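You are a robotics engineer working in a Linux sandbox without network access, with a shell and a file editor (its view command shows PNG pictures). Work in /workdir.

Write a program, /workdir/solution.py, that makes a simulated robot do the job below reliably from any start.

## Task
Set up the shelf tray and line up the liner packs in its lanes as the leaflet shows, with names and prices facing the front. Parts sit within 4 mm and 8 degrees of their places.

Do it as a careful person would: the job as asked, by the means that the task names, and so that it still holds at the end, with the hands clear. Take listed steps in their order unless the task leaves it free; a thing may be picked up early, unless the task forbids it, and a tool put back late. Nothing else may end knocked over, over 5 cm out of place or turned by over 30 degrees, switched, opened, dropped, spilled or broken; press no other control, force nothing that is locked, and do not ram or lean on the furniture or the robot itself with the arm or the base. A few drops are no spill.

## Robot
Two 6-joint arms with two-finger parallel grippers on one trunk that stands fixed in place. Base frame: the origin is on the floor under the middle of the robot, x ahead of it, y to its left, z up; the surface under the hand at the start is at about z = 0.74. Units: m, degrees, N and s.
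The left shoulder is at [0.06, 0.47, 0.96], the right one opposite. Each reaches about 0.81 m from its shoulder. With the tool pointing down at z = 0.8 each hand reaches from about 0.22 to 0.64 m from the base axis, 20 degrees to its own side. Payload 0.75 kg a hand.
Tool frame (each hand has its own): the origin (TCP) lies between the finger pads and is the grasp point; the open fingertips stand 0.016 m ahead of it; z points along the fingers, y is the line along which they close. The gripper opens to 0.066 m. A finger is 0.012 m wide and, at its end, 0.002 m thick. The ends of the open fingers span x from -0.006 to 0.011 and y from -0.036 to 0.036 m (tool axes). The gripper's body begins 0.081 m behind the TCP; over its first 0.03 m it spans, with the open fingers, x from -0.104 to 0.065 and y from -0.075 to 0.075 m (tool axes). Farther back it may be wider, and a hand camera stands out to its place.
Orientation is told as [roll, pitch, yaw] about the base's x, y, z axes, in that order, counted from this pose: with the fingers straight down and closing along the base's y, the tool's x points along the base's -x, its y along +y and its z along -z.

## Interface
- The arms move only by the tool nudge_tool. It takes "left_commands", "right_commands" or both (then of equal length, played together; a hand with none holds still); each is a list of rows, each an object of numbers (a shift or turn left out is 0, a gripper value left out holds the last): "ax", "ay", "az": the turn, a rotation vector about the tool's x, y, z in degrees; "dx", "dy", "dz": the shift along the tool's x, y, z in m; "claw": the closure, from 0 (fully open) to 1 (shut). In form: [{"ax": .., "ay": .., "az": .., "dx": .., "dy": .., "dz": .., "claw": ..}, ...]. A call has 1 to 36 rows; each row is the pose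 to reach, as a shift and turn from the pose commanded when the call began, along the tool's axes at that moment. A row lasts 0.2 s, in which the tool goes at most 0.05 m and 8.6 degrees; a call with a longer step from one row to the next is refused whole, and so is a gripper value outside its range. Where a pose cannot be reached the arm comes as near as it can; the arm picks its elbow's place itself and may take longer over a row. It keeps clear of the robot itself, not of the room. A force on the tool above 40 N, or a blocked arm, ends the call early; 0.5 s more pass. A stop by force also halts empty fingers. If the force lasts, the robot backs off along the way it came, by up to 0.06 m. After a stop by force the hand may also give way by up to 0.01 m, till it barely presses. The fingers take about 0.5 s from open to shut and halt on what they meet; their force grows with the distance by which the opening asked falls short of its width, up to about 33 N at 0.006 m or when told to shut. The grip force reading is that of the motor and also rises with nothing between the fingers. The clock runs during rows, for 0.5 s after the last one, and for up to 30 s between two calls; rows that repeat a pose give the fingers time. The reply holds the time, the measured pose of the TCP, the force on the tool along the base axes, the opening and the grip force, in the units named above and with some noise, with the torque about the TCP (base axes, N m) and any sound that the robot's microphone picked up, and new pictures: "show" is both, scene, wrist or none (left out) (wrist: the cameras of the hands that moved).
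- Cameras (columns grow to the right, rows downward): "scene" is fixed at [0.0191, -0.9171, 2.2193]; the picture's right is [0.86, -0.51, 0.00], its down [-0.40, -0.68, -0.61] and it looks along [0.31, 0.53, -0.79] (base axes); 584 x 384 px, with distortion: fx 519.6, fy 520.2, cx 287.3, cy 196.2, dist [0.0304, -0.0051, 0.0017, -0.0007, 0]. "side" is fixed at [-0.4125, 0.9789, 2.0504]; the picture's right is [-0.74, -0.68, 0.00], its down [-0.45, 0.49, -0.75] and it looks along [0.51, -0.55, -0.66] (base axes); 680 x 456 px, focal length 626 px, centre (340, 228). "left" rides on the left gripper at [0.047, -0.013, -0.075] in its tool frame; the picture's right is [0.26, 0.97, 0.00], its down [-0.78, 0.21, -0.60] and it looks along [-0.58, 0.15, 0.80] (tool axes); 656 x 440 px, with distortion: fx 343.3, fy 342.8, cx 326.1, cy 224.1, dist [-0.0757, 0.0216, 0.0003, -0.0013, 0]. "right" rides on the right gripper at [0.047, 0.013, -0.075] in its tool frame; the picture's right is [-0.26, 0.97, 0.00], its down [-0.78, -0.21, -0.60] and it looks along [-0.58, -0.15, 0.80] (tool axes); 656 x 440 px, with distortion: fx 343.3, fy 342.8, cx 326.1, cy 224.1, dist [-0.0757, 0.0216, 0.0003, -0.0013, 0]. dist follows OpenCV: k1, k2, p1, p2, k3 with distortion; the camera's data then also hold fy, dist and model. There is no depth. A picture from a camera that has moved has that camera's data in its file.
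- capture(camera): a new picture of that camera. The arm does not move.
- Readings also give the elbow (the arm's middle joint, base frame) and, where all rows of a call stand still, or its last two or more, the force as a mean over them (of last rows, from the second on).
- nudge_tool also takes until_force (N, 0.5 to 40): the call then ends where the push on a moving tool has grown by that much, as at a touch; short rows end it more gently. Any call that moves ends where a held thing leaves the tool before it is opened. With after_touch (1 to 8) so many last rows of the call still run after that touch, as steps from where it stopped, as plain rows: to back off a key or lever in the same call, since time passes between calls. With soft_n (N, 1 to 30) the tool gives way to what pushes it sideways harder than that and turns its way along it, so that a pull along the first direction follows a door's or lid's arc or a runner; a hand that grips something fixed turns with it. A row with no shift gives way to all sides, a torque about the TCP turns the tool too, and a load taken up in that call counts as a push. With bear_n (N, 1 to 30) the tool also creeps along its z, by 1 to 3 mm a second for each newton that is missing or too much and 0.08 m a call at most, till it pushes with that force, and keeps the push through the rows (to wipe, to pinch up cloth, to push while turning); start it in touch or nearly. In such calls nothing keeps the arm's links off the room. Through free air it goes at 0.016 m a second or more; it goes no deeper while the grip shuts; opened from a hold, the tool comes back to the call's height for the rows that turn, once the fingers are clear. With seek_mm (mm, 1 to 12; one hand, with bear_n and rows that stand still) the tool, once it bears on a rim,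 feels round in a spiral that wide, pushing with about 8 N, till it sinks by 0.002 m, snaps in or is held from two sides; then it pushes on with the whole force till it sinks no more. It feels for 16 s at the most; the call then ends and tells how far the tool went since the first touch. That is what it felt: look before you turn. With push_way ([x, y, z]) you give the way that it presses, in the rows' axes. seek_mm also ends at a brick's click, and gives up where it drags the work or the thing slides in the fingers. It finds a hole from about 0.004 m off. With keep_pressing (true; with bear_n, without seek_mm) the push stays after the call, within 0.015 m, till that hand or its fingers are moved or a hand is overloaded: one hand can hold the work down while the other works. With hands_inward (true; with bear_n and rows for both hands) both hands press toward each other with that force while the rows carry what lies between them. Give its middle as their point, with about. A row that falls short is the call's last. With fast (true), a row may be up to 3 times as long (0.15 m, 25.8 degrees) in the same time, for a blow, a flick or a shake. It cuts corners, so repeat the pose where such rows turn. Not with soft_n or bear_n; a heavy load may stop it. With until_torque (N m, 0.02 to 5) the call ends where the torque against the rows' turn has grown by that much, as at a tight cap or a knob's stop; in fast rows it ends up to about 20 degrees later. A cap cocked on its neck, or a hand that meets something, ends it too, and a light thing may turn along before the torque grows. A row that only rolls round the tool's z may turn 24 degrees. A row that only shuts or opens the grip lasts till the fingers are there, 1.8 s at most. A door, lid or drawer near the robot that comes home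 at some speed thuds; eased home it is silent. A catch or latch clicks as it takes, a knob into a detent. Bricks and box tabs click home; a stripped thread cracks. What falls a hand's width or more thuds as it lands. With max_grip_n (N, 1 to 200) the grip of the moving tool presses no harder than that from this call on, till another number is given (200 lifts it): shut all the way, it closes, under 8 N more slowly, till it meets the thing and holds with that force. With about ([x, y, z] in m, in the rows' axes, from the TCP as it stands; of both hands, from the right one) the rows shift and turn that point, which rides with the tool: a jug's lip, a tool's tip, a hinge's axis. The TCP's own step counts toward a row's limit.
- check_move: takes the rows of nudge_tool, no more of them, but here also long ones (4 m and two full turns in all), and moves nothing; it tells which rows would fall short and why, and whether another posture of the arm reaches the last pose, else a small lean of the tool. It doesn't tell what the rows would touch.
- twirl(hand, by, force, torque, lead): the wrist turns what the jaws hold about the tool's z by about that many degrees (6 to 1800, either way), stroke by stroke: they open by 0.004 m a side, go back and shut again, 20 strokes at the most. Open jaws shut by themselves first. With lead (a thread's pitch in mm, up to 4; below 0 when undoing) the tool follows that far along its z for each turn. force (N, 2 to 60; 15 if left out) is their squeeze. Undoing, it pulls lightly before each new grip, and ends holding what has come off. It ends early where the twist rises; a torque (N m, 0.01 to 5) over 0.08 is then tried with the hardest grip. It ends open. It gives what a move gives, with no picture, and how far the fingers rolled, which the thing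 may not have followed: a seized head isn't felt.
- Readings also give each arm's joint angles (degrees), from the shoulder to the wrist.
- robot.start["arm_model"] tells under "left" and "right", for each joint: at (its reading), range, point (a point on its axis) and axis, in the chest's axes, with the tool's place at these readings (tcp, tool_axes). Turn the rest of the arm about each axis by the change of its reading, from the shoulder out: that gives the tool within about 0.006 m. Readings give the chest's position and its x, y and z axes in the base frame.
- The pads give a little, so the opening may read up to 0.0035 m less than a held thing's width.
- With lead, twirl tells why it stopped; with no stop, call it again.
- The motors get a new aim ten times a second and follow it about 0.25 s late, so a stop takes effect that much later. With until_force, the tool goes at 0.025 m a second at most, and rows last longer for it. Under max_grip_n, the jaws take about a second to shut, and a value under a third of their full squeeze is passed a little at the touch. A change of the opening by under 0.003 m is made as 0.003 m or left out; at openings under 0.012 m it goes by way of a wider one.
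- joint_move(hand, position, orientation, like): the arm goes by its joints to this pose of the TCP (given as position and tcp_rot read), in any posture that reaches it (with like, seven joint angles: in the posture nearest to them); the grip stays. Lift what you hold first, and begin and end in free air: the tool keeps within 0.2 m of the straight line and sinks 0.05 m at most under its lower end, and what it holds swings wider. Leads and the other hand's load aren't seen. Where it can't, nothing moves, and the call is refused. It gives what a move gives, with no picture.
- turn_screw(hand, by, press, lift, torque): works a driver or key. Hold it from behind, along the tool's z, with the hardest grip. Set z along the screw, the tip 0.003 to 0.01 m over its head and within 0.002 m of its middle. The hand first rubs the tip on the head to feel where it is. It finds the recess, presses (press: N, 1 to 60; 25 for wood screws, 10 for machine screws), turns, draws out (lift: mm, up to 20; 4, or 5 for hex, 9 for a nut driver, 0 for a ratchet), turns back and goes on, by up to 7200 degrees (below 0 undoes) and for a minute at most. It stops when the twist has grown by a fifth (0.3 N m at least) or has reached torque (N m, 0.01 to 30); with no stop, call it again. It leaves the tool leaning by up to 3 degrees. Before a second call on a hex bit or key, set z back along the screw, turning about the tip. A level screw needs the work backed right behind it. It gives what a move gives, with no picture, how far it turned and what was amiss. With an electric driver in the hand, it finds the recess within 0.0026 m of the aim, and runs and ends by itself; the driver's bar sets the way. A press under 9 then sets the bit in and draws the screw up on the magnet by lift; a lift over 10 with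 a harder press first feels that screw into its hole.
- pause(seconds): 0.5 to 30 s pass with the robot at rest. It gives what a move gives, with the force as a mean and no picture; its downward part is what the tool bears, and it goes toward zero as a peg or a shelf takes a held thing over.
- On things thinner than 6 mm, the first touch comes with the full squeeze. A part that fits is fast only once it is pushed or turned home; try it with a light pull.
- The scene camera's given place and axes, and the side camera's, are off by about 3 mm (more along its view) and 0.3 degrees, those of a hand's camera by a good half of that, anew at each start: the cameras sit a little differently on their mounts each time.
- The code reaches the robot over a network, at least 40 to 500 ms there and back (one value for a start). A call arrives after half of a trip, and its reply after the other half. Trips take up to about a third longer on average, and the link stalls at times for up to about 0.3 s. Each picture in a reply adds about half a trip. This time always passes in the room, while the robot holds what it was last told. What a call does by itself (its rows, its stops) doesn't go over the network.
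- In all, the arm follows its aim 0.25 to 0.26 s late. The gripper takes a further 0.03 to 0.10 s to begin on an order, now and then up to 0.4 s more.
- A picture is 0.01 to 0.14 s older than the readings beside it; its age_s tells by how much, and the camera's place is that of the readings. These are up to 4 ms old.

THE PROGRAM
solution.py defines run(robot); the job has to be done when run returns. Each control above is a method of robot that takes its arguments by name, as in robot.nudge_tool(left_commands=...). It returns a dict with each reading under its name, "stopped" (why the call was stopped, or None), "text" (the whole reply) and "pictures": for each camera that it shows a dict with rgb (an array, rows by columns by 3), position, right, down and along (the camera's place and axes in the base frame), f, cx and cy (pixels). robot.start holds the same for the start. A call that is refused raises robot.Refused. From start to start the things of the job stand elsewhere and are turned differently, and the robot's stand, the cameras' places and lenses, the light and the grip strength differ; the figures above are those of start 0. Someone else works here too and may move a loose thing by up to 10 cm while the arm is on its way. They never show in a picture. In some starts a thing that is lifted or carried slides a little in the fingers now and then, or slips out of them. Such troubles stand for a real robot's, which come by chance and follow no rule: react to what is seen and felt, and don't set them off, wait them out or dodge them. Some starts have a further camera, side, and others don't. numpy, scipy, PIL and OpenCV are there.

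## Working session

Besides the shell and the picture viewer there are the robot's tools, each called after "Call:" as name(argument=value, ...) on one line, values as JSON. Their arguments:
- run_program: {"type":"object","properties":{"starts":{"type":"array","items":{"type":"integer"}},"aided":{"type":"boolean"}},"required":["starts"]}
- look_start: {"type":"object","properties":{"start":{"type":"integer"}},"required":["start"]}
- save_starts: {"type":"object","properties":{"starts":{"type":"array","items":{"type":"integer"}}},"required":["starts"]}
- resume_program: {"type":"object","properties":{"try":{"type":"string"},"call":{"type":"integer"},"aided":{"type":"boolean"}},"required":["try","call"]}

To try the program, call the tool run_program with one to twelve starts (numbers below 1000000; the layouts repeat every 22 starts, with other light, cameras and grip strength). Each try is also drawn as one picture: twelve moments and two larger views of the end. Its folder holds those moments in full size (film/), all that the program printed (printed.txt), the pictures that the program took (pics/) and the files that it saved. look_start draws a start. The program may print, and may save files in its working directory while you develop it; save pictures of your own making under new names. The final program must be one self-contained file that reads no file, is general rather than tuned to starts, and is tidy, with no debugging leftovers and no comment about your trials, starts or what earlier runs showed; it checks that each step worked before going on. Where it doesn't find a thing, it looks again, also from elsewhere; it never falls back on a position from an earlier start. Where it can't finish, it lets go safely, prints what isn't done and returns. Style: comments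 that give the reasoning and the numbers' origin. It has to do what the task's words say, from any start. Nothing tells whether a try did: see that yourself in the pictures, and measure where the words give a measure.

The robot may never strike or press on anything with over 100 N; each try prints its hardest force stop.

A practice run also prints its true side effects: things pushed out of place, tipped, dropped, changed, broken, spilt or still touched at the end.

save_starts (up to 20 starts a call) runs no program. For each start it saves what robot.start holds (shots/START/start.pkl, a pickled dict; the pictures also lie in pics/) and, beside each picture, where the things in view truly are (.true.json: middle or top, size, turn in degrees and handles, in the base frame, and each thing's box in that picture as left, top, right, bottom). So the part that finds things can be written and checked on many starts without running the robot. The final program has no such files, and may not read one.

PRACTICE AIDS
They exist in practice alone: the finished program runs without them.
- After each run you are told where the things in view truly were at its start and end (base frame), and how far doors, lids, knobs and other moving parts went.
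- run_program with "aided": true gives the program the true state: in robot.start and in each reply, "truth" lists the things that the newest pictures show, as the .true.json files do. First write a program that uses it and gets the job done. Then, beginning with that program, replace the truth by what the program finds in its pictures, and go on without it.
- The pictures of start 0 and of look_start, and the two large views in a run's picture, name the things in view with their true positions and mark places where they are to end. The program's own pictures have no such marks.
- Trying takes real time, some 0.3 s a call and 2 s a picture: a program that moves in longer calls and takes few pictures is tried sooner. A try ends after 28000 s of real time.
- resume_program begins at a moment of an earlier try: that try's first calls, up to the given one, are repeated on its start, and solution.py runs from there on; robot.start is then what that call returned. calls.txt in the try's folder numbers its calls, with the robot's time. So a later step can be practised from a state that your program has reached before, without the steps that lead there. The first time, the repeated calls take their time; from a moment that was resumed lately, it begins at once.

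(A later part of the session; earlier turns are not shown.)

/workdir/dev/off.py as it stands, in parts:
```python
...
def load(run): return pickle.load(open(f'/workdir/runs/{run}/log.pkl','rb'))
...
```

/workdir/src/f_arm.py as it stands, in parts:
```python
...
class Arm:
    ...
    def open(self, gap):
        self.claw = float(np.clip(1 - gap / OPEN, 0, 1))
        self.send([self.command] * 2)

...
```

```bash
cd /workdir && sed -n 331,700p src/g_job.py; cat mk.sh
```

```text
                total = effort[a] + effort[b] + cost
                if holder and a:
                    total[:, 0] = np.inf
                i, k = np.unravel_index(total.argmin(), total.shape)
                new = [p for p in (b, a) if (p, k) not in checked and (p or not holder)]
                if not new or total[i, k] == np.inf:
                    return total[i, k], self.arms[i], G[k], poses[b]
                checked.add((new[0], k))
                parent, own = part.parent, part.T
                part.put(poses[new[0]])
                gap = OPEN if abs(G[k][2, 1]) > 0.2 and new[0] == a else part.thickness + 3 * MM
                if not self.fits(self.arms[i], poses[new[0]] @ G[k], gap, part):
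                    effort[new[0], :, k] = np.inf
                part.T, part.parent = own, parent

        # Cost from each pose on to the end, working back from the place; a stop costs as much as an awkward grip.
        onward = {b: 0 for b in range(1, 1 + len(goals))}
        best = (np.inf, None, None, None)
        for stops in range(3):
            for b in sorted(onward, key=onward.get):
                if onward[b] < best[0]:
                    first = leg(0, b)
                    best = min(best, (first[0] + onward[b],) + first[1:], key=lambda option: option[0])
            if best[0] < 7 * (stops + 1) or stops == 2:
                break
            near = sorted(onward, key=onward.get)[:4]
            for a in range(1 + len(goals), len(poses)):
                if np.isfinite(effort[0] + effort[a]).any() or not stops:
                    onward[a] = min([onward.get(a, np.inf)] + [leg(a, b)[0] + onward[b] + 7 for b in near if b != a])
        return best

    # ------------------------------------------------------------ moving the tray

    def drag_tray(self, goal, handles, squeeze):
        """Slides the tray to a pose with the hand at one of these tool poses (tray frame), watched by the other."""
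        start = self.tray.T
        cost = np.array([self.effort(arm, start @ handles) + self.effort(arm, goal @ handles) for arm in self.arms])
        cost += 3 * (1 + handles[:, 2, 2])
        for i, k in zip(*np.unravel_index(np.argsort(cost, None), cost.shape)):
            arm, G = self.arms[i], handles[k]
            if cost[i, k] == np.inf:
                raise Stuck("the tray is out of reach")
            if clearance(arm.hand(start @ G, 0.03)[2:], self.things(), 4 * MM) >= 4 * MM:
                break
        self.park(arm.other)
        arm.open(24 * MM if squeeze else OPEN)
        self.travel(arm, arm.joints(shift(z=LIFT) @ start @ G))
        swept = arm.limbs(arm.joints(start @ G)) + arm.limbs(arm.joints(goal @ G))
        self.check_tray(arm.other, swept)
        beside = self.tray.T @ shift(0 if squeeze else -8 * MM) @ G
        arm.settle(shift(z=0.02) @ beside, TIP[None], 1 * MM)
        if arm.settle(beside, TIP[None], 1.5 * MM, pace=8 * MM):
            if squeeze:
                arm.shut(FIRM)
            # The pushing hand can't take back an overshoot, so it covers ever less of what is left, with a look between.
            for short in (0, 0) if squeeze else (0.06, 0.025, 0.01, 0.004, 0.0015, 0.0005, 0.0005):
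                if np.linalg.norm(difference(self.tray.T, goal)[:2]) > short + (4 * MM if squeeze else 0.5 * MM):
                    if not self.drag(arm, goal @ shift(-short), G):
                        break
                    self.check_tray(arm.other, swept, again=True)
                    G = inv(self.tray.T) @ arm.tool.T
                    G[2, 3] = handles[k][2, 3]
            # Take the strain out of the arm before letting go.
            arm.drag = np.zeros(6)
            arm.send([arm.q - play(arm.side, arm.q)[0]] * 2)
        if squeeze:
            arm.open(24 * MM)
        else:
            arm.line(shift(-5 * MM) @ arm.tool.T)
        arm.line(shift(z=LIFT) @ arm.tool.T)
        self.check_tray(arm.other, swept, again=True)

    def drag(self, arm, goal, G):
        """Leads the tray with the tool at G in it. Its friction holds the soft joints back, which is made up for."""
        start, way = self.tray.T, difference(self.tray.T, goal)
        legs = int(np.linalg.norm(way[:3]) / 0.025) + 1
        for share in np.arange(1, legs + 1) / legs:
            aim = start @ step(way * share) @ G
            if not arm.line(aim, pace=8 * MM, learn=False):
                break
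            arm.drag += np.clip(0.7 * (arm.q - arm.joints(aim)), -1.5, 1.5)
        T = arm.tool.T @ inv(G)
        self.tray.T = flat(*T[:2, 3], MAT_TOP, yaw_of(T))
        return not arm.stop

    def check_tray(self, arm, keep_off=(), again=False):
        """Measures the tray from up to three viewpoints; again, first from where the camera is."""
        eyes = []
        for k in range(-again, 3):
            view = arm.view() if k < 0 else self.look(arm, self.tray_points(), 0.27, lambda s: 3 * (1 + s[:, 2]),
                                                      avoid=eyes, keep_off=keep_off)
            if self.see_tray(view, arm):
                return
            eyes.append(view.eye())
        raise Stuck("the tray isn't to be seen")

    def pull_tray(self):
        """No hand reaches the back slot where the tray stands, so it is drawn nearer by the middle divider's rails."""
        goal = self.home @ shift(-PULL)
        handles = np.array([grip((-0.1, 0, 9 * MM), tilt, 0, flip) for tilt in (-22, -28) for flip in (0, 180)])
        for _ in range(3):
            if np.abs(difference(goal, self.tray.T) / (0.008, 0.012, 1, 1, 1, 5 * DEG)).max() < 1:
                return
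            self.drag_tray(goal, handles, squeeze=True)
        raise Stuck("the tray doesn't come nearer")

    def push_tray(self):
        """Both open fingertips against the front rails push the tray back to where it stood, without turning it."""
        handles = np.array([grip((-0.149, 0, 6 * MM), tilt, 0, flip) for tilt in (-8, -12, -16, -20) for flip in (0, 180)])
        for _ in range(4):
            if difference(self.home, self.tray.T)[0] > -2 * MM:
                return
            self.drag_tray(self.home, handles, squeeze=False)
        raise Stuck("the tray doesn't go back")

    # ------------------------------------------------------------ moving a part

    def grasp(self, arm, part, G):
        """Closes the fingers on a part. Returns whether it is between them; if not, the hand is up again."""
        self.park(arm.other)
        if arm.claw:
            arm.open(OPEN)
        # Someone may have moved it meanwhile. From over the grip, the camera sees a pack well but a plate edge on.
        planned = part.world()
        if part.is_pack:
            self.travel(arm, arm.joints(shift(z=LIFT) @ planned @ G))
        views = itertools.chain([arm.view()] if part.is_pack else [], self.views_of(arm, part))
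        if not any(self.measure(view, arm, part, ON_MAT if part.is_pack else IN_STAND) for view in views):
            self.forget(part)
            self.survey([part.kind], near=planned[:3, 3] + 0.035 * Z)
            return False
        T = part.world() @ G
        self.travel(arm, arm.joints(shift(z=LIFT) @ T))
        gaps = (OPEN, 62 * MM, 58 * MM, 54 * MM) if part.is_pack else (24 * MM, 14 * MM, 8 * MM)
        gap = next((gap for gap in gaps if self.fits(arm, T, gap, part, room=1.5 * MM)), gaps[-1])
        arm.open(gap)
        there = arm.settle(shift(z=part.height - apply(G, TIP)[2] + 10 * MM) @ T, TIP[None], 1 * MM)
        if there and part.is_pack:
            there = self.measure(arm.view(), arm, part, ON_MAT) and np.linalg.norm(difference(T, part.world() @ G)[:3]) < 5 * MM
        there = there and arm.settle(T, TIP[None], 1 * MM, pace=8 * MM)
        held = inv(arm.tool.T) @ part.world()
        if there:
            arm.shut(GENTLE if part.is_pack else FIRM)
        if not (there and arm.grips(part)):
            arm.open(gap)
            arm.line(shift(z=LIFT) @ T)
            return False
        # The fingers centre the part and turn its faces square to them.
        square = shift(*TIP) @ pose(turn(np.cross(held[:3, 1], Y * np.sign(held[1, 1])), 1 / DEG)) @ shift(*-TIP) @ held
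        square[1, 3] = 0
        part.T, part.parent, part.shape, arm.held = square, arm.tool, SHAPES[part.kind, False], part
        return True

    def lift(self, arm):
        """Returns whether the part still hangs in the hand."""
        T = arm.tool.T
        if arm.line(shift(z=0.02) @ T, pace=6 * MM, learn=False):
            arm.line(shift(z=LIFT) @ T)
        return not self.dropped(arm)

    def watch(self, arm, part, goal):
        """The other hand's camera measures the tray, and a held plate against it. Returns whether it did."""
        watcher, low = arm.other, arm.limbs(arm.joints(goal @ inv(part.T)))[:7]
        if part.is_pack:
            return self.check_tray(watcher, low)
        return any(self.see_tray(view, watcher) and self.measure_held(view, watcher, part)
                   for view in self.views_of(watcher, part, self.tray_points()[::2], low))

    def measure_held(self, view, arm, part):
        """A held part can slide along the fingers and swing about the line between them, but little else."""
        if part.is_pack:        # its print tells where its top is, but hardly how it is tilted
            return self.measure(view, arm, part, spread((2, 0.05, 2), 0.02))
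        pivot = Frame(pose(part.T[:3, :3], TIP - 4 * MM * Z), part.parent)
        x, y, z = apply(inv(pivot.T), part.T[:3, 3])
        lever = np.eye(6)
        lever[:3, 3:] = [[0, z, -y], [-z, 0, x], [y, -x, 0]]
        priors = [spread((slide, 0.9, slide), (1.2, swing, 0.5)) for slide, swing in ((2, 2), (6, 10))]
        return any(self.measure(view, arm, part, lever @ prior @ lever.T) for prior in priors)

    def put(self, arm, part, goal):
        """Sets the held part down at a pose in the tray or on the mat, and lets go."""
        base = self.base_under(goal)
        goal = Frame(inv(base.world()) @ goal, base)

        def tool(height):
            return shift(z=height) @ goal.world() @ inv(part.T)

        self.travel(arm, arm.joints(tool(LIFT)))
        for attempt in range(4):
            if arm.held is None:
                return
            if part.is_pack:
                view = arm.view()
                if base is self.tray and not attempt and not self.see_tray(view, arm):
                    self.watch(arm, part, goal.world())
                self.measure_held(view, arm, part)
                if not attempt:
                    arm.settle(tool(0.07), part.ends(), 1.5 * MM)
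            else:
                arm.line(tool(0.035))
                self.watch(arm, part, goal.world())
            if not arm.settle(tool(0.017), part.ends(), 0.7 * MM, pace=8 * MM) and self.dropped(arm):
                return
            end = 4 * MM if part.kind == "fence" else -1.5 * MM
            arm.line(tool(end), pace=4 * MM, learn=False)
            if self.dropped(arm):
                return
            if arm.miss(tool(max(end, 0)), part.ends())[:, 2].max() < 6.5 * MM:
                break
            arm.line(tool(0.02))
        self.release(arm, part, goal.world())

    def release(self, arm, part, T):
        """Lets go of a part that should now stand at T, and looks where it does."""
        arm.open(part.thickness + (3 * MM if part.is_pack or part.kind in DEPTHS and part.height < 0.05 else 10 * MM))
        arm.held = None
        part.put(T, self.tray if self.base_under(T) is self.tray else None)
        arm.line(shift(z=0.024) @ arm.tool.T, pace=5 * MM, learn=False)
        arm.line(shift(z=LIFT - 0.024) @ arm.tool.T)
        seer, prior = (arm, ON_MAT) if part.is_pack else (arm.other, spread((2, 1, 3), (3, 2, 0.5)))
        if part.is_pack:
            arm.open(OPEN)
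        for view in itertools.chain([seer.view()], self.views_of(seer, part)):
            self.see_tray(view, seer)
            if self.measure(view, seer, part, prior):
                return
        self.forget(part)

    def slide(self, part, place):
        """Shifts a pack the last millimetres, held by its top only: a deeper finger has no room behind it."""
        G, cost = grips(part, shallow=True)
        cost = np.array([cost + self.effort(arm, part.world() @ G) + self.effort(arm, place.world() @ G) for arm in self.arms])
        i, k = np.unravel_index(cost.argmin(), cost.shape)
        if cost[i, k] == np.inf:
            raise Stuck(f"the {part.kind} is out of reach")
        if self.grasp(self.arms[i], part, G[k]):
            self.arms[i].settle(shift(z=1 * MM) @ place.world() @ inv(part.T), part.ends(), 0.7 * MM, pace=4 * MM)
            self.release(self.arms[i], part, part.world())

    def carry(self, place):
        """Takes the part that is meant for a place, or else the handiest one, a leg of its way there."""
        taken = [p.part for p in self.places]
        if not any(p.kind == place.kind and p not in taken for p in self.parts) and not place.part:
            self.survey([place.kind], near=place.world()[:3, 3])
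        choice = [place.part] if place.part else [p for p in self.parts if p.kind == place.kind and p not in taken]
        if not choice:
            raise Stuck(f"no {place.kind} is to be seen")
        (cost, arm, G, _), part = min(((self.plan(p, place), p) for p in choice), key=lambda option: option[0][0])
        if cost == np.inf:
            raise Stuck(f"the {place.kind} is out of reach")
        origin, place.part = part.world(), part
        if self.grasp(arm, part, G) and self.lift(arm):
            if part.is_pack:
                self.measure_held(arm.view(), arm, part)
            cost, _, _, goal = self.plan(part, place, holder=arm)
            self.put(arm, part, goal if cost < np.inf else origin)

    def fill(self, place):
        """Brings a part to its place and sees that it sits there."""
        for _ in range(10):
            if place.part and place.holds(place.part):
                return
            if place.part and place.part.is_pack and place.holds(place.part, 25, 15):
                self.slide(place.part, place)
            else:
                self.carry(place)
        raise Stuck(f"the {place.kind} doesn't come to sit in its place")

    def prepare(self):
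        self.locate_tray()
        self.home = self.tray.T
        self.mat.put(self.tray.T @ shift(2 * MM))
        for arm in self.arms:
            self.calibrate(arm)
        self.survey(KINDS)
#!/bin/bash
# mk.sh 'python text defining run'
cd /workdir; cat src/[a-z]_*.py dev/harness.py > solution.py; echo "$1" >> solution.py; python3 -c "import ast;ast.parse(open('solution.py').read())"
```

```bash
cd /workdir && cat dev/harness.py; cat dev/off.py dev/ed.py dev/pics.py
```

```text
# ================================================================ dev harness
import pickle, time, os, glob, traceback
np.set_printoptions(precision=1, suppress=True, linewidth=200)
def mmdeg(x): return np.r_[np.asarray(x)[:3]/MM,np.asarray(x)[3:]/DEG]
class EndOfLog(BaseException): pass
class Logged:
    """Wraps the robot: replays the first calls from a log, records the rest."""
    def __init__(s, robot, replay=None, n=0):
        s.robot=robot; s.log=[]; s.old=[]; s.Refused=robot.Refused if robot else type('Refused',(Exception,),{})
        if replay:
            d=pickle.load(open(f'/workdir/runs/{replay}/log.pkl','rb')); s.start=s.thaw(d[0][2]); s.old=d[1:n+1]; s.log=[d[0]]
        else:
            s.start=robot.start; s.log=[('start',{},s.freeze(robot.start))]
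        s.last=s.start
    def freeze(s,r):
        return dict(r,text=r.get('text','')[-700:] if r.get('stopped') or 'sound' in r.get('text','') else '',pictures={k:dict(p,rgb=cv2.imencode('.png',np.asarray(p['rgb']))[1]) for k,p in r.get('pictures',{}).items()})
    def thaw(s,r): return dict(r,pictures={k:dict(p,rgb=cv2.imdecode(p['rgb'],1)) for k,p in r['pictures'].items()})
    def __getattr__(s,name):
        def call(**kw):
            k=len(s.log)-1
            if k<len(s.old):
                n0,kw0,r=s.old[k]
                if n0!=name or set(kw0)!=set(kw) or any(len(kw0[a])!=len(kw[a]) for a in kw if a.endswith('commands')): print('REPLAY DIVERGES at',k+1,n0,name); raise EndOfLog
                s.log.append(s.old[k]); r=s.thaw(r); s.last=dict(s.last,**r); return r
            if s.robot is None: raise EndOfLog
            r=getattr(s.robot,name)(**kw); s.log.append((name,kw,s.freeze(r))); s.last=dict(s.last,**r)
            if r.get('stopped'): print(f'  !! call {k+1} stopped:',r['stopped'])
            for line in r['text'].split('\n'):
                if 'sound' in line or 'short' in line or 'reach' in line: print(f'  !! call {k+1}:',line[:200])
            return r
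        return call
DEV=dict(robot=None,quiet=0,draw=None)
def ncall(): return len(DEV['robot'].log)-1
def say(*a):
    if ncall()>=DEV['quiet']: print(f'[{ncall()}]',*a,flush=True)
def brief(a):
    if isinstance(a,Arm): return a.name[0].upper()
    if isinstance(a,(Part,Place)): return a.kind+str(np.r_[a.world()[:3,3]/MM,yaw_of(a.world())].round().astype(int).tolist()).replace(' ','')
    return None
def spy(cls,name,after=None,before=None):
    f=getattr(cls,name)
    def g(self,*a,**k):
        if before: before(self,*a,**k)
        r=f(self,*a,**k)
        if after: after(r,self,*a,**k)
        return r
    setattr(cls,name,g)
def truth_of(part):
    c=apply(part.world(),part.height/2*Z); T=[t for t in DEV['robot'].last.get('truth',[]) if part.kind.split()[-1] in t['name']]
    if not T: return ''
    t=min(T,key=lambda t:np.linalg.norm(t['centre']-c)); return f"true-est {(t['centre']-c)/MM} yaw {t['yaw']} tilt {t['tilt']}"
def fit_done(r,self,view,things,scene,frame,prior,least=.6):
    what=things[0].kind if isinstance(things[0],Part) else 'tray' if len(things)==1 else 'fingers'
    say(f'    fit {what} {"ok" if self.good else "BAD"} {self.share:.2f} n={self.count} moved',mmdeg(self.moved),'sd',mmdeg(np.sqrt(np.diag(self.covariance)))) if DEV.get('fits') or (not self.good and DEV.get('bad')) else None
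    if DEV['draw'] and ncall()>=DEV['quiet']: DEV['draw'](view,self,what)
spy(Fit,'__init__',fit_done)
spy(Job,'locate_tray',lambda r,s: say('tray at',s.tray.T[:2,3]/MM,yaw_of(s.tray.T)))
spy(Job,'calibrate',lambda r,s,a: say('calibrated',a.name,a.errors[:6],a.errors[6:9]/MM,'mount',mmdeg(difference(camera_mount(a.side),a.mount))))
spy(Job,'survey',lambda r,s,*a,**k: say('survey ->',len(s.parts),'missing',s.missing(KINDS)))
spy(Job,'drag_tray',lambda r,s,goal,*a,**k: say('tray off goal by',mmdeg(difference(goal,s.tray.T))))
spy(Job,'measure',lambda r,s,v,arm,p,prior: say('   measure',arm.name[0],r,brief(p),'held' if p.parent in[a.tool for a in s.arms] else '',truth_of(p)) if DEV.get('more') or not r else None)
def grip_text(G): return f'tip {apply(G,TIP)/MM} tilt {np.degrees(np.arctan2(G[0,2],-G[2,2])):.0f} lean {np.degrees(np.arcsin(G[2,1])):.0f} cam {G[2,0]:.1f}'
spy(Job,'grasp',before=lambda s,arm,p,G: say('grasp',brief(arm),brief(p),grip_text(G)),after=lambda r,s,arm,p,G: say('  picked',r,'gap',round(arm.gap/MM,1)) if DEV.get('more') or not r else None)
spy(Job,'put',before=lambda s,arm,p,g: say(' put at',(inv(s.tray.T)@g)[:3,3]/MM,grip_text(inv(p.T))))
spy(Job,'release',lambda r,s,arm,p,T: say('  released',brief(p),truth_of(p) if p in s.parts else 'LOST'))
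spy(Job,'fill',lambda r,s,pl: say('DONE',pl.kind,mmdeg(pl.offset(pl.part)),'t',DEV['robot'].last['time']))
spy(Arm,'line',lambda r,s,T,*a,**k: say('      line',s.name[0],'z %.0f'%((apply(T,TIP)[2]-MAT_TOP)/MM),'miss',s.miss(T,TIP)/MM,rotvec(s.tool.T[:3,:3]@T[:3,:3].T)/DEG,'F',DEV['robot'].last[s.name+'_force']) if DEV.get('lines') else None)
def dev_run(robot,main,replay=None,n=0,**opts):
    DEV.update(opts); DEV['robot']=r=Logged(robot,replay,n); DEV['quiet']=opts.get('quiet',n); t0=time.process_time()
    try: main(r)
    except EndOfLog: print('end of log')
    except Exception: traceback.print_exc(file=__import__('sys').stdout)
    finally:
        print('calls',ncall(),'time',r.last['time'],'cpu',round(time.process_time()-t0))
        if robot: pickle.dump(r.log,open('log.pkl','wb'))
def save_cal(job): pickle.dump([(a.errors,a.doubt,a.mount) for a in job.arms]+[job.home],open('cal.pkl','wb'))
def save_fit(view,fit,what):
    im=(255*(np.clip(view.rgb[...,::-1],0,255)/255.)**0.7).astype('uint8').copy(); o=fit.outline
    T=fit.frame.T; fit.frame.T=fit.start@step(fit.moved)
    if len(o.thing):
        m=o.misfit() if hasattr(o,'edge') and len(o.edge)==len(o.thing) else None
        for i,p in enumerate(view.project(o.points())):
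            c=(0,255,255) if m is None else ((0,255,0) if abs(m[i])<1.2 and o.clarity[i]>0.3 else (0,0,255))
            cv2.circle(im,tuple(np.round(p*16).astype(int)),14,c,-1,cv2.LINE_AA,4)
    fit.frame.T=T; cv2.putText(im,f'{what} {fit.share:.2f} {fit.count}',(5,40),0,.7,(0,255,255),2)
    DEV['nfit']=DEV.get('nfit',0)+1; os.makedirs('fits',exist_ok=True); cv2.imwrite(f'fits/{ncall():04d}_{DEV["nfit"]:03d}_{what.replace(" ","")}.jpg',im)
ARM_STATE='errors doubt mount bias drag claw command command_known q gap'.split()
def checkpoint(job):
    if any(a.held for a in job.arms): return
    d=dict(arms=[{k:getattr(a,k) for k in ARM_STATE} for a in job.arms],tray=job.tray.T,mat=job.mat.world(),home=job.home,
           parts=[(p.kind,p.world(),p.parent is job.tray,p.shape is SHAPES[p.kind,True]) for p in job.parts],
           places=[job.parts.index(p.part) if p.part else None for p in job.places])
    os.makedirs('states',exist_ok=True); pickle.dump(d,open(f'states/{ncall()}.pkl','wb'))
def restore(r,run,n):
    """The job as it stood after call n of a try."""
    job=Job(r); d=pickle.load(open(f'/workdir/runs/{run}/states/{n}.pkl','rb'))
    r.log=pickle.load(open(f'/workdir/runs/{run}/log.pkl','rb'))[:n+1]
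    for a,s in zip(job.arms,d['arms']): a.__dict__.update(s); a.tool.T=a.pose_at(a.q)
    job.tray.T,job.home=d['tray'],d['home']; job.mat.put(d['mat'])
    for kind,T,inside,standing in d['parts']:
        p=Part(kind,T,standing); p.put(T,job.tray if inside else None); job.parts.append(p)
    for p,k in zip(job.places,d['places']): p.part=None if k is None else job.parts[k]
    return job
for _n in ('fill','pull_tray','push_tray','prepare'): spy(Job,_n,lambda r,s,*a: checkpoint(s))
# offline helper: exec src + harness
exec(open('/workdir/dev/vz.py').read())
exec(open('/workdir/dev/harness.py').read())
def load(run): return pickle.load(open(f'/workdir/runs/{run}/log.pkl','rb'))
def thaw(r): return Logged.thaw(None,r)
def calibrated(run):
    """A job after locate_tray and calibration, replayed."""
    r=Logged(None,run,10**6); DEV['robot']=r; DEV['quiet']=10**6
    job=Job(r); c=pickle.load(open('/workdir/dev/cal009.pkl' if run=='009_start0' else f'/workdir/runs/{run}/cal.pkl','rb'))
    job.tray.T=job.home=c[2]; job.mat.put(job.tray.T@shift(2*MM))
    for a,x in zip(job.arms,c): a.errors,a.doubt,a.mount=x
    return job,r
def views(job,log,a,b):
    for k in range(a,min(b,len(log))):
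        n,kw,r=log[k]
        for arm in job.arms:
            if arm.name+'_position' in r: arm.read(r)
        if n=='capture' and kw['camera'] in('left','right'):
            arm=job.arms[kw['camera']=='right']; p=thaw(r)['pictures'][arm.name]
            arm.read_pose(shift(*-arm.camera_shift)@camera_pose(p)@inv(camera_mount(arm.side)))
            yield k,arm,arm.view(p)
def true_plates(job):
    T=job.home
    L=[('divider',38,-160,0),('divider',38,-210,0),('divider',38,-260,0),('back plate',38,-313.5,0),('fence',38,-370,0),('rose ticket',-132,-200,-90),('plain ticket',-132,-310,-90)]
    return [Part(k,T@flat(x*MM,y*MM,0,a)) for k,x,y,a in L]
def commands(log):
    """(k, side, command rows in joints, q before, q after, reply)"""
    at={};q={}
    def rd(r,h,s): return solve(s,pose(Rotation.from_euler("xyz", r[h + "_tcp_rot"], degrees=True).as_matrix() @ DOWN,r[h+'_position']))
    for k,(n,kw,r) in enumerate(log):
        for h,s in (('left',1),('right',-1)):
            if h+'_position' not in r: continue
            new=rd(r,h,s)
            if n=='joint_move' and kw['hand']==h:
                at[h]=pose(Rotation.from_euler("xyz", kw['orientation'], degrees=True).as_matrix() @ DOWN,kw['position'])
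            if n=='nudge_tool' and h+'_commands' in kw:
                Ts=[at[h]@step(np.array([row.get(c,0) for c in ("dx", "dy", "dz", "ax", "ay", "az")])*(1,1,1,DEG,DEG,DEG)) for row in kw[h+'_commands']]
                yield k,s,np.array([solve(s,at[h])]+[solve(s,T) for T in Ts]),q[h],new,r
                at[h]=Ts[-1] if not r['stopped'] else chain(s,new)[2]
            q[h]=new
def jac(s,q):
    T=chain(s,q)[2];J=[]
    for e in np.eye(6):
        U=chain(s,q+1e-4*e)[2];J.append(np.r_[U[:3,3]-T[:3,3],rotvec(U[:3,:3]@T[:3,:3].T)]/(1e-4*DEG))
    return np.array(J).T
def plot(x,y,c=None,title='',W=400,H=300):
    im=np.full((H,W,3),255,'uint8');x=np.asarray(x,float);y=np.asarray(y,float)
    if not len(x): return im
    lo=np.array([x.min(),y.min()]);hi=np.array([x.max(),y.max()])+1e-9
    P=lambda a,b:(int(30+(a-lo[0])/(hi[0]-lo[0])*(W-40)),int(H-20-(b-lo[1])/(hi[1]-lo[1])*(H-45)))
    cv2.line(im,P(lo[0],0),P(hi[0],0),(200,200,200));cv2.line(im,P(0,lo[1]),P(0,hi[1]),(200,200,200))
    pal=[(255,0,0),(0,0,255),(0,160,0),(0,160,255),(200,0,200),(0,0,0)]
    for i in range(len(x)): cv2.circle(im,P(x[i],y[i]),2,pal[int(c[i])%6 if c is not None else 0],-1)
    cv2.putText(im,f'x {lo[0]:.2f}..{hi[0]:.2f}  y {lo[1]:.2f}..{hi[1]:.2f}',(30,H-4),0,.45,(0,0,0));cv2.putText(im,title,(60,14),0,.5,(0,0,0))
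    return im
def torques(s,q,r):
    h='left' if s>0 else 'right'; J=jac(s,q); T=chain(s,q)[2]
    Jw=J[:3]+np.cross(J[3:].T,-HAND*T[:3,2]).T
    return np.r_[(Jw.T@r[h+'_force'])[:3],(J[3:].T@r[h+'_torque'])[3:]]
def sub(f,a,b,n=1):
    f='/workdir/'+f; s=open(f).read(); assert s.count(a)==n or (n==0 and a in s),(f,a,s.count(a)); open(f,'w').write(s.replace(a,b))
def between(f,a,b,new):
    """replaces from the start of a up to (not including) b; b=None: to the end"""
    f='/workdir/'+f; s=open(f).read(); assert s.count(a)==1,(f,a,s.count(a)); i=s.index(a); j=len(s) if b is None else s.index(b,i+len(a))
    open(f,'w').write(s[:i]+new+s[j:])
# pics.py RUN cols scale calls... -> v/a.png
import sys,pickle,cv2,numpy as np
sys.path.insert(0,'/workdir'); from mont import mont
log=pickle.load(open(f'/workdir/runs/{sys.argv[1]}/log.pkl','rb')); ims=[];L=[]
for k in map(int,sys.argv[4:]):
    for n,p in log[k][2]['pictures'].items():
        im=cv2.imdecode(p['rgb'],1)[...,::-1]; ims.append((255*(im/255.)**0.75).astype('uint8')); L.append(f'{k} {n}')
mont(ims,'/workdir/v/a.png',int(sys.argv[2]),float(sys.argv[3]),L)
```

```bash
cd /workdir && cat > dev/tl.py <<'E'
# tl.py RUN a b : truth timeline of things that move, relative to the tray
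import sys,pickle,numpy as np
np.set_printoptions(precision=1,suppress=True,linewidth=200)
log=pickle.load(open(f'/workdir/runs/{sys.argv[1]}/log.pkl','rb')); a,b=int(sys.argv[2]),int(sys.argv[3]); pat=sys.argv[4] if len(sys.argv)>4 else ''
tray=None
for k,(n,kw,r) in enumerate(log):
    T=r.get('truth') or []
    if not r.get('pictures'): continue
    for t in T:
        if 'tray' in t['name']: tray=t
    if not a<=k<=b: continue
    out=[]
    for t in sorted(T,key=lambda t:(t['name'],-t['centre'][0])):
        if pat in t['name'] and 'tray' not in t['name'] and ('pack' in t['name'] or pat):
            d=(np.array(t['centre'])-tray['centre'])*1000
            if abs(d[1])<110: out.append(f"{t['name'][:1]}({d[0]:.0f},{d[1]:.0f},{d[2]:.0f};{t['yaw']:.0f},{t['tilt']})")
    print(k,kw.get('camera'),'tray',np.array(tray['centre'][:2])*1000,tray['yaw'],' '.join(out))
E
python3 dev/tl.py 019_start0 725 930 rose; python3 - <<'E'
import pickle
log=pickle.load(open('/workdir/runs/019_start0/log.pkl','rb'))
for k in range(740,830):
    n,kw,r=log[k]
    print(k,n,[ (a,len(v)) if a.endswith('commands') else (a,v) for a,v in kw.items() if a in('left_commands','right_commands','camera','hand')], r.get('left_position'), r.get('left_force'), r.get('left_finger_gap'))
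E
```

```text
730 left tray [429.  50.] -90.0 r(95,-42,27;-90,0) r(37,-43,27;-89,0) r(-22,-44,27;-90,0)
733 left tray [429.  50.] -90.0 r(95,-42,27;-90,0) r(37,-43,27;-89,0) r(-22,-44,27;-90,0)
738 left tray [429.  50.] -90.0 r(95,-42,27;-90,0) r(37,-43,27;-89,0) r(-22,-44,27;-90,0)
743 left tray [429.  50.] -90.0 r(95,-42,27;-90,0) r(37,-43,27;-89,0) r(-22,-44,27;-90,0)
745 left tray [429.  50.] -90.0 r(95,-42,27;-90,0) r(37,-43,27;-89,0) r(-22,-44,27;-90,0) r(-87,-43,109;-89,13)
753 left tray [429.  50.] -90.0 r(95,-42,27;-90,0) r(37,-43,27;-89,0) r(-17,-44,27;-86,0) r(-88,-44,27;-89,0)
755 left tray [429.  50.] -90.0 r(95,-42,27;-90,0) r(37,-43,27;-89,0) r(-17,-44,27;-86,0) r(-88,-44,27;-89,0)
766 left tray [429.  50.] -90.0 r(95,-42,27;-90,0) r(37,-43,27;-89,0) r(-17,-44,27;-86,0) r(-88,-44,27;-89,0)
771 left tray [429.  50.] -90.0 r(95,-42,27;-90,0) r(37,-43,27;-89,0) r(-17,-44,27;-86,0) r(-88,-44,27;-89,0)
783 left tray [429.  50.] -90.0 r(95,-42,27;-90,0) r(37,-43,27;-89,0) r(-17,-44,27;-86,0) r(-80,-42,27;-89,0)
787 right tray [429.  50.] -90.0 r(95,-42,27;-90,0) r(37,-43,27;-89,0) r(-17,-44,27;-86,0) r(-80,-42,27;-89,0)
794 right tray [488.  49.] -91.0 r(94,-45,27;-92,0) r(36,-44,27;-91,0) r(-18,-43,27;-88,0) r(-81,-39,27;-91,0)
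797 right tray [524.  50.] -91.0 r(94,-44,27;-91,0) r(35,-44,27;-91,0) r(-19,-43,27;-88,0) r(-82,-40,27;-90,0)
799 right tray [540.  51.] -90.0 r(94,-44,27;-91,0) r(36,-44,27;-90,0) r(-18,-44,27;-87,0) r(-81,-41,27;-90,0)
804 right tray [540.  51.] -90.0 r(95,-44,27;-91,0) r(36,-44,27;-90,0) r(-18,-44,27;-87,0) r(-81,-41,27;-90,0)
811 right tray [540.  51.] -90.0 r(95,-44,27;-91,0) r(36,-44,27;-90,0) r(-18,-44,27;-87,0) r(-81,-41,27;-90,0)
817 right tray [540.  51.] -90.0 r(95,-44,27;-91,0) r(36,-44,27;-90,0) r(-18,-44,27;-87,0) r(-81,-41,27;-90,0)
819 right tray [541.  51.] -90.0 r(94,-44,27;-91,0) r(35,-44,27;-90,0) r(-19,-44,27;-87,0) r(-81,-41,27;-90,0)
821 right tray [549.  51.] -90.0 r(94,-43,27;-91,0) r(36,-44,27;-90,0) r(-18,-44,27;-87,0) r(-81,-41,27;-90,0)
823 right tray [549.  51.] -90.0 r(95,-43,27;-91,0) r(36,-44,27;-90,0) r(-18,-44,27;-87,0) r(-81,-41,27;-90,0)
827 right tray [549.  51.] -90.0 r(95,-43,27;-91,0) r(36,-44,27;-90,0) r(-18,-44,27;-87,0) r(-81,-41,27;-90,0)
830 right tray [549.  51.] -90.0 r(95,-43,27;-91,0) r(36,-44,27;-90,0) r(-18,-44,27;-87,0) r(-81,-41,27;-90,0)
843 left tray [549.  51.] -90.0 r(95,-43,27;-91,0) r(36,-44,27;-90,0) r(-18,-44,27;-87,0) r(-81,-41,27;-90,0)
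853 left tray [549.  51.] -90.0 r(95,-43,27;-91,0) r(36,-44,27;-90,0) r(-18,-44,27;-87,0) r(-78,-40,27;-86,0)
857 right tray [549.  51.] -90.0 r(95,-43,27;-91,0) r(36,-44,27;-90,0) r(-18,-44,27;-87,0) r(-78,-40,27;-86,0)
868 left tray [549.  51.] -90.0 r(95,-43,27;-91,0) r(36,-44,27;-90,0) r(-18,-44,27;-87,0) r(-78,-40,27;-86,0)
878 left tray [549.  51.] -90.0 r(95,-43,27;-91,0) r(36,-44,27;-90,0) r(-18,-44,27;-87,0) r(-78,-40,27;-86,0)
881 left tray [549.  51.] -90.0 r(95,-43,27;-91,0) r(36,-44,27;-90,0) r(-18,-44,27;-87,0) r(-78,-40,27;-86,0)
894 right tray [549.  51.] -90.0 r(95,-43,27;-91,0) r(36,-44,27;-90,0) r(-18,-44,27;-87,0) r(-78,-40,27;-86,0)
902 right tray [549.  51.] -90.0 r(95,-43,27;-91,0) r(36,-44,27;-90,0) r(-18,-44,27;-87,0) r(-78,-40,27;-86,0)
905 right tray [549.  51.] -90.0 r(95,-43,27;-91,0) r(36,-44,27;-90,0) r(-18,-44,27;-87,0) r(-78,-40,27;-86,0)
921 left tray [549.  51.] -90.0 r(95,-43,27;-91,0) r(36,-44,27;-90,0) r(-18,-44,27;-87,0) r(-78,-40,27;-86,0)
927 left tray [549.  51.] -90.0 r(95,-43,27;-91,0) r(36,-44,27;-90,0) r(-18,-44,27;-87,0) r(-78,-40,27;-86,0)
740 nudge_tool [('left_commands', 4)] [0.6536, 0.3131, 0.7947] [-5.7, 1.6, 1.1] 0.0536
741 nudge_tool [('left_commands', 8)] [0.6538, 0.3132, 0.8132] [23.1, -6.8, -1.5] 0.0528
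742 nudge_tool [('left_commands', 9)] [0.6542, 0.3131, 0.8782] [19.0, -6.7, 1.2] 0.0528
743 capture [('camera', 'left')] None None None
744 nudge_tool [('left_commands', 22)] [0.3437, 0.0014, 0.8838] [-3.9, 5.3, -3.1] 0.0528
745 capture [('camera', 'left')] None None None
746 nudge_tool [('left_commands', 5)] [0.343, 0.0011, 0.869] [-8.0, 11.9, -4.3] 0.0528
747 nudge_tool [('left_commands', 11)] [0.3432, 0.0003, 0.8158] [5.1, -7.4, -1.1] 0.0528
748 nudge_tool [('left_commands', 9)] [0.3435, 0.0002, 0.8013] [-5.2, 8.7, 0.5] 0.0509
749 nudge_tool [('left_commands', 2)] [0.3431, -0.0001, 0.8013] [3.3, -6.0, 0.8] 0.054
750 nudge_tool [('left_commands', 9)] [0.344, -0.0003, 0.8251] [7.6, -14.3, -1.4] 0.054
751 nudge_tool [('left_commands', 9)] [0.3447, -0.0, 0.8865] [2.2, -4.6, -0.1] 0.054
752 nudge_tool [('left_commands', 2)] [0.345, -0.0003, 0.8862] [9.1, -14.5, 1.5] 0.0661
753 capture [('camera', 'left')] None None None
754 nudge_tool [('left_commands', 6)] [0.3413, 0.0009, 0.903] [-6.1, 11.8, -5.3] 0.0661
755 capture [('camera', 'left')] None None None
756 nudge_tool [('left_commands', 6)] [0.3417, 0.0002, 0.9045] [2.1, -6.1, 1.7] 0.0661
757 nudge_tool [('left_commands', 2)] [0.3417, 0.0001, 0.9046] [-1.7, 3.1, -1.5] 0.0661
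758 nudge_tool [('left_commands', 9)] [0.343, 0.0001, 0.8365] [3.2, -4.0, -0.6] 0.0661
759 nudge_tool [('left_commands', 5)] [0.341, 0.0008, 0.8362] [-6.3, 11.3, -3.2] 0.0661
760 nudge_tool [('left_commands', 5)] [0.3421, -0.001, 0.8381] [0.1, -1.1, -1.8] 0.0661
761 nudge_tool [('left_commands', 5)] [0.341, 0.0012, 0.8356] [-1.0, 1.1, -2.4] 0.0661
762 nudge_tool [('left_commands', 5)] [0.343, -0.0017, 0.84] [8.9, -17.0, 1.9] 0.0661
763 nudge_tool [('left_commands', 2)] [0.3429, -0.0015, 0.8398] [8.3, -14.3, 1.5] 0.0661
764 nudge_tool [('left_commands', 9)] [0.3417, -0.0, 0.9029] [7.5, -14.0, 3.0] 0.0661
765 nudge_tool [('left_commands', 6)] [0.3418, -0.0003, 0.9031] [-0.7, 0.1, -2.4] 0.0661
766 capture [('camera', 'left')] None None None
767 nudge_tool [('left_commands', 6)] [0.3415, 0.0013, 0.9017] [-5.4, 9.6, -4.2] 0.0661
768 nudge_tool [('left_commands', 2)] [0.3415, 0.0011, 0.902] [-4.1, 8.4, -3.8] 0.0661
769 nudge_tool [('left_commands', 9)] [0.3419, -0.0009, 0.8373] [-1.1, 1.0, -2.2] 0.0661
770 nudge_tool [('left_commands', 5)] [0.3417, 0.0, 0.8357] [5.7, -8.8, -0.8] 0.0661
771 capture [('camera', 'left')] None None None
772 nudge_tool [('left_commands', 7)] [0.3417, -0.0004, 0.8187] [-1.3, 2.3, -1.4] 0.0661
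773 nudge_tool [('left_commands', 4)] [0.3418, -0.0005, 0.819] [-1.5, 2.8, -0.7] 0.0483
774 nudge_tool [('left_commands', 6)] [0.3489, 0.0012, 0.8215] [-5.1, 8.8, -2.0] 0.0483
775 nudge_tool [('left_commands', 5)] [0.3494, 0.0013, 0.8217] [-8.1, 12.1, -2.2] 0.0483
776 nudge_tool [('left_commands', 5)] [0.3489, 0.0023, 0.8193] [-9.8, 16.3, -3.3] 0.0483
777 nudge_tool [('left_commands', 5)] [0.3496, 0.0008, 0.8199] [-3.5, 6.5, -2.9] 0.0483
778 nudge_tool [('left_commands', 5)] [0.3493, 0.002, 0.819] [-6.4, 11.0, -3.3] 0.0483
779 nudge_tool [('left_commands', 2)] [0.3495, 0.0016, 0.82] [-5.6, 9.2, -2.4] 0.0543
780 nudge_tool [('left_commands', 9)] [0.3495, 0.0019, 0.8434] [3.9, -6.9, -1.4] 0.0543
781 nudge_tool [('left_commands', 9)] [0.3501, 0.0018, 0.9037] [12.2, -21.3, 3.5] 0.0543
782 nudge_tool [('left_commands', 2)] [0.3492, 0.003, 0.9029] [-6.6, 11.2, -6.2] 0.0661
783 capture [('camera', 'left')] None None None
784 nudge_tool [('left_commands', 2)] [0.3493, 0.0028, 0.9038] [-3.0, 7.4, -4.5] 0.0661
785 nudge_tool [('left_commands', 26)] [0.2826, 0.0485, 0.8545] [1.3, -1.8, -3.1] 0.0661
786 nudge_tool [('right_commands', 20)] [0.2827, 0.048, 0.855] [-0.2, -1.8, -1.4] 0.0661
787 capture [('camera', 'right')] None None None
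788 nudge_tool [('left_commands', 9)] [0.2742, 0.0444, 0.7902] [-3.1, 9.1, -1.4] 0.0661
789 nudge_tool [('left_commands', 5)] [0.2746, 0.0437, 0.7898] [0.8, -3.9, -0.2] 0.0661
790 nudge_tool [('left_commands', 7)] [0.2734, 0.0437, 0.7695] [-3.1, 8.1, -0.8] 0.0661
791 nudge_tool [('left_commands', 8)] [0.2838, 0.0398, 0.7706] [-15.0, 4.2, 4.8] 0.0661
792 nudge_tool [('left_commands', 9)] [0.3185, 0.0426, 0.7709] [-8.6, -7.4, 4.7] 0.0661
793 nudge_tool [('left_commands', 8)] [0.3407, 0.0454, 0.7714] [-19.1, 12.1, 2.0] 0.0661
794 capture [('camera', 'right')] None None None
795 nudge_tool [('left_commands', 7)] [0.3583, 0.0444, 0.7715] [-18.5, 9.5, 4.9] 0.0661
796 nudge_tool [('left_commands', 7)] [0.3759, 0.0442, 0.7717] [-16.4, 2.2, 6.7] 0.0657
797 capture [('camera', 'right')] None None None
798 nudge_tool [('left_commands', 7)] [0.3926, 0.0443, 0.7716] [-10.7, -6.4, 9.6] 0.0661
799 capture [('camera', 'right')] None None None
800 nudge_tool [('left_commands', 5)] [0.3926, 0.0442, 0.7716] [-0.4, 0.4, 1.0] 0.0661
801 nudge_tool [('left_commands', 2)] [0.3922, 0.0438, 0.7718] [0.9, -0.9, -8.1] 0.0661
802 nudge_tool [('left_commands', 5)] [0.3903, 0.0396, 0.7847] [-4.2, 7.5, -1.7] 0.0661
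803 nudge_tool [('left_commands', 10)] [0.3928, 0.0381, 0.8822] [4.7, -7.7, 0.9] 0.0661
804 capture [('camera', 'right')] None None None
805 nudge_tool [('right_commands', 20)] [0.3927, 0.0381, 0.8822] [2.6, -4.5, -0.6] 0.0661
806 nudge_tool [('left_commands', 2)] [0.3927, 0.0381, 0.8823] [2.7, -4.2, 0.5] 0.0661
807 joint_move [('hand', 'left')] [0.3927, 0.0381, 0.8823] [-1.4, 4.2, -2.9] 0.0661
808 nudge_tool [('left_commands', 6)] [0.3936, 0.0485, 0.8557] [1.8, -1.0, 1.2] 0.0661
809 nudge_tool [('right_commands', 36)] [0.3935, 0.0482, 0.8559] [0.5, -1.9, 0.1] 0.0661
810 nudge_tool [('right_commands', 1)] [0.3935, 0.0481, 0.8559] [0.8, -1.1, 0.2] 0.0661
811 capture [('camera', 'right')] None None None
812 nudge_tool [('left_commands', 9)] [0.3838, 0.0487, 0.7898] [-9.9, 14.2, -0.5] 0.0661
813 nudge_tool [('left_commands', 5)] [0.3845, 0.0485, 0.788] [4.1, -6.4, -1.1] 0.0661
814 nudge_tool [('left_commands', 5)] [0.3846, 0.0483, 0.7881] [4.1, -7.2, -1.9] 0.0661
815 nudge_tool [('left_commands', 7)] [0.3839, 0.0479, 0.7696] [3.5, -3.8, -0.6] 0.0661
816 nudge_tool [('left_commands', 6)] [0.3904, 0.0468, 0.7659] [-8.5, 6.3, -1.4] 0.0661
817 capture [('camera', 'right')] None None None
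818 nudge_tool [('left_commands', 6)] [0.3908, 0.0438, 0.7669] [-15.8, 9.6, 0.3] 0.0661
819 capture [('camera', 'right')] None None None
820 nudge_tool [('left_commands', 6)] [0.401, 0.0443, 0.7698] [-16.1, 9.0, -0.1] 0.0657
821 capture [('camera', 'right')] None None None
822 nudge_tool [('left_commands', 5)] [0.4014, 0.0441, 0.7703] [-13.1, 3.9, -0.5] 0.0661
823 capture [('camera', 'right')] None None None
824 nudge_tool [('left_commands', 2)] [0.4013, 0.0437, 0.7707] [-3.8, 5.6, -1.9] 0.0661
825 nudge_tool [('left_commands', 5)] [0.3963, 0.0432, 0.7689] [9.1, -13.5, -2.6] 0.0661
826 nudge_tool [('left_commands', 10)] [0.3966, 0.0446, 0.8532] [7.1, -10.7, 0.7] 0.0661
827 capture [('camera', 'right')] None None None
828 nudge_tool [('left_commands', 26)] [0.2988, 0.5004, 1.0295] [-0.1, -0.8, -0.5] 0.0661
829 nudge_tool [('right_commands', 13)] [0.2988, 0.5004, 1.0296] [2.2, 0.8, 0.4] 0.0661
```

```bash
cd /workdir && python3 - <<'E'
import pickle,numpy as np
log=pickle.load(open('/workdir/runs/019_start0/log.pkl','rb'))
def show(a,b,pat,h):
    for k in range(a,b):
        n,kw,r=log[k]
        if r.get('pictures'):
            print(k,'pic',kw['camera'],[(t['name'][:5],(np.array(t['centre'])*1000).round().tolist(),t['yaw'],t['tilt']) for t in r['truth'] if pat in t['name'] and (t['centre'][2]>0.79 or pat=='fence')])
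        elif h+'_position' in r: print(k,n,[a for a in kw if a.endswith('commands')],r[h+'_position'],r[h+'_tcp_rot'],r[h+'_finger_gap'],r[h+'_force'])
show(393,412,'pack','left');print()
show(445,462,'pack','left');print()
show(834,854,'fence','right')
E
ls runs/019_start0/fits | grep -E "^0(783|787|404|827|853|927)"
```

```text
393 pic left []
394 nudge_tool ['left_commands'] [0.6511, 0.2179, 0.7913] [-15.1, 16.7, 93.7] 0.0661 [-16.1, 6.0, -1.2]
395 nudge_tool ['left_commands'] [0.6526, 0.2191, 0.7917] [-15.4, 16.5, 93.9] 0.0661 [-3.7, 1.4, -2.7]
396 nudge_tool ['left_commands'] [0.6506, 0.2199, 0.7891] [-15.1, 16.4, 94.0] 0.0661 [-17.6, 6.2, -2.2]
397 nudge_tool ['left_commands'] [0.6519, 0.2193, 0.7926] [-15.2, 16.3, 93.8] 0.0661 [-21.7, 7.9, -1.0]
398 nudge_tool ['left_commands'] [0.6528, 0.2183, 0.7931] [-15.4, 16.8, 93.9] 0.0661 [8.0, -2.6, 0.3]
399 nudge_tool ['left_commands'] [0.653, 0.2184, 0.7934] [-15.5, 16.7, 93.8] 0.0536 [-3.6, 1.8, -1.0]
400 nudge_tool ['left_commands'] [0.6538, 0.2183, 0.8125] [-15.6, 16.8, 93.9] 0.0521 [-0.7, 1.3, -3.3]
401 nudge_tool ['left_commands'] [0.6532, 0.219, 0.8769] [-15.3, 16.8, 94.2] 0.0521 [-15.3, 4.9, -5.0]
402 pic left [('plain', [659.0, 215.0, 860.0], -85.0, 3)]
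403 nudge_tool ['left_commands'] [0.3399, 0.0998, 0.8908] [-0.8, 17.0, 90.3] 0.0521 [2.6, -1.9, -2.2]
404 pic left [('plain', [339.0, 94.0, 874.0], -92.0, 12)]
405 nudge_tool ['right_commands'] [0.3398, 0.1002, 0.8909] [-0.8, 16.9, 90.3] 0.0521 [0.3, -1.4, -3.2]
406 nudge_tool ['right_commands'] [0.3399, 0.1002, 0.8913] [-0.8, 16.9, 90.3] 0.0521 [1.1, -1.0, -2.5]
407 nudge_tool ['right_commands'] [0.3399, 0.1002, 0.8914] [-0.8, 16.9, 90.3] 0.0521 [0.8, -1.1, -2.9]
408 pic right [('plain', [339.0, 94.0, 875.0], -92.0, 12)]
409 nudge_tool ['left_commands'] [0.3382, 0.0996, 0.8735] [-0.7, 16.8, 90.1] 0.0521 [-0.6, 0.3, -3.7]
410 nudge_tool ['left_commands'] [0.3382, 0.0987, 0.822] [-0.6, 17.1, 90.1] 0.0521 [1.0, 0.8, -1.0]
411 nudge_tool ['left_commands'] [0.3376, 0.0993, 0.8209] [-0.3, 16.8, 90.2] 0.0521 [0.0, 1.5, -1.5]

445 nudge_tool ['left_commands'] [0.5477, 0.2184, 0.8288] [-15.1, 16.5, 88.7] 0.0661 [2.3, -1.0, -1.0]
446 nudge_tool ['left_commands'] [0.5464, 0.2187, 0.8284] [-14.8, 16.6, 88.7] 0.0661 [-4.2, 1.8, -1.1]
447 pic left []
448 nudge_tool ['left_commands'] [0.547, 0.2181, 0.7924] [-15.1, 16.8, 88.7] 0.0661 [5.7, -1.7, -1.1]
449 nudge_tool ['left_commands'] [0.5468, 0.2175, 0.793] [-15.0, 16.8, 88.7] 0.0536 [-9.1, 4.7, 0.3]
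450 nudge_tool ['left_commands'] [0.5467, 0.2182, 0.8121] [-14.8, 16.6, 89.0] 0.0521 [-5.5, 1.4, -3.3]
451 nudge_tool ['left_commands'] [0.5479, 0.2191, 0.8771] [-15.1, 16.6, 89.4] 0.0521 [0.8, 0.5, -2.1]
452 pic left [('rose ', [553.0, 214.0, 861.0], -89.0, 3)]
453 nudge_tool ['left_commands'] [0.3556, 0.0116, 0.8888] [-1.1, 16.3, 90.5] 0.0521 [3.0, -4.5, -0.7]
454 pic left [('rose ', [355.0, 5.0, 873.0], -92.0, 11)]
455 nudge_tool ['left_commands'] [0.357, 0.0097, 0.8736] [-1.3, 16.9, 90.4] 0.0521 [7.9, -12.5, 2.1]
456 nudge_tool ['left_commands'] [0.3569, 0.0098, 0.8736] [-1.3, 16.9, 90.4] 0.0521 [9.0, -11.9, 1.4]
457 nudge_tool ['left_commands'] [0.356, 0.0103, 0.8731] [-1.1, 16.8, 90.5] 0.0521 [-1.6, 1.3, -3.0]
458 nudge_tool ['left_commands'] [0.3544, 0.0114, 0.8201] [-1.0, 16.7, 90.1] 0.0521 [-6.1, 7.2, -4.0]
459 nudge_tool ['left_commands'] [0.3558, 0.0108, 0.8203] [-1.1, 16.6, 90.0] 0.0521 [3.5, -4.8, -1.5]
460 nudge_tool ['left_commands'] [0.3557, 0.0115, 0.8197] [-1.1, 16.7, 90.1] 0.0521 [1.5, -2.9, -2.1]
461 nudge_tool ['left_commands'] [0.3552, 0.0103, 0.8034] [-1.0, 16.8, 89.9] 0.0521 [5.4, -7.0, -1.3]

834 nudge_tool ['right_commands'] [0.5247, -0.324, 0.8088] [-1.5, 9.4, 174.5] 0.0228 [0.9, -0.5, -1.9]
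835 nudge_tool ['right_commands'] [0.525, -0.3244, 0.7885] [-1.3, 9.4, 174.5] 0.0228 [4.3, 1.4, -0.7]
836 nudge_tool ['right_commands'] [0.5248, -0.3244, 0.7886] [-1.3, 9.3, 174.5] 0.0019 [-0.9, -0.3, -0.4]
837 nudge_tool ['right_commands'] [0.5239, -0.3242, 0.8066] [-1.2, 8.8, 174.7] 0.0019 [4.8, 1.8, -1.2]
838 nudge_tool ['right_commands'] [0.525, -0.3229, 0.8713] [-1.5, 9.0, 174.9] 0.0019 [12.8, 4.3, 0.2]
839 nudge_tool ['right_commands'] [0.4992, -0.1296, 0.9672] [12.0, -13.1, 10.1] 0.0019 [-17.4, -13.6, -5.7]
840 nudge_tool ['right_commands'] [0.4272, -0.0205, 0.8801] [-4.1, 12.0, -94.5] 0.0019 [-11.0, -11.9, -4.4]
841 nudge_tool ['right_commands'] [0.4279, -0.0207, 0.8295] [-4.0, 12.1, -95.0] 0.0019 [6.0, 5.7, -1.4]
842 nudge_tool ['left_commands'] [0.4279, -0.0204, 0.8303] [-3.9, 12.1, -95.0] 0.0019 [-2.4, -1.4, -2.8]
843 pic left [('low f', [426.0, 49.0, 806.0], 90.0, 0)]
844 nudge_tool ['right_commands'] [0.4276, -0.0194, 0.8101] [-3.8, 12.2, -95.0] 0.0019 [5.9, 6.1, -1.9]
845 nudge_tool ['right_commands'] [0.428, -0.0188, 0.8115] [-3.7, 12.3, -95.0] 0.0019 [13.0, 13.7, -1.0]
846 nudge_tool ['right_commands'] [0.4279, -0.0185, 0.8125] [-3.7, 12.3, -95.0] 0.0019 [0.1, 1.5, -2.2]
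847 nudge_tool ['right_commands'] [0.4287, -0.0194, 0.8125] [-3.7, 12.3, -95.0] 0.0019 [13.0, 14.3, -1.3]
848 nudge_tool ['right_commands'] [0.4286, -0.0194, 0.8124] [-3.7, 12.3, -95.0] 0.0019 [5.1, 3.7, -2.2]
849 nudge_tool ['right_commands'] [0.4287, -0.0192, 0.8002] [-3.8, 12.4, -95.2] 0.0019 [-7.0, -5.9, -2.8]
850 nudge_tool ['right_commands'] [0.4289, -0.0191, 0.8004] [-3.8, 12.4, -95.2] 0.0057 [-1.1, -2.0, -1.7]
851 nudge_tool ['right_commands'] [0.4283, -0.0191, 0.822] [-4.0, 12.3, -95.2] 0.0057 [13.7, 15.0, -0.5]
852 nudge_tool ['right_commands'] [0.4275, -0.0195, 0.8815] [-4.1, 12.3, -94.7] 0.0057 [2.9, 3.1, -1.7]
853 pic left [('low f', [428.0, 50.0, 773.0], 90.0, 0)]
0404_100_tray.jpg
0404_101_tray.jpg
0404_102_tray.jpg
0783_135_tray.jpg
0783_136_tray.jpg
0783_137_tray.jpg
0787_138_tray.jpg
0787_139_tray.jpg
0827_149_tray.jpg
0853_153_tray.jpg
0853_154_fence.jpg
0927_168_tray.jpg
0927_169_roseticket.jpg
```

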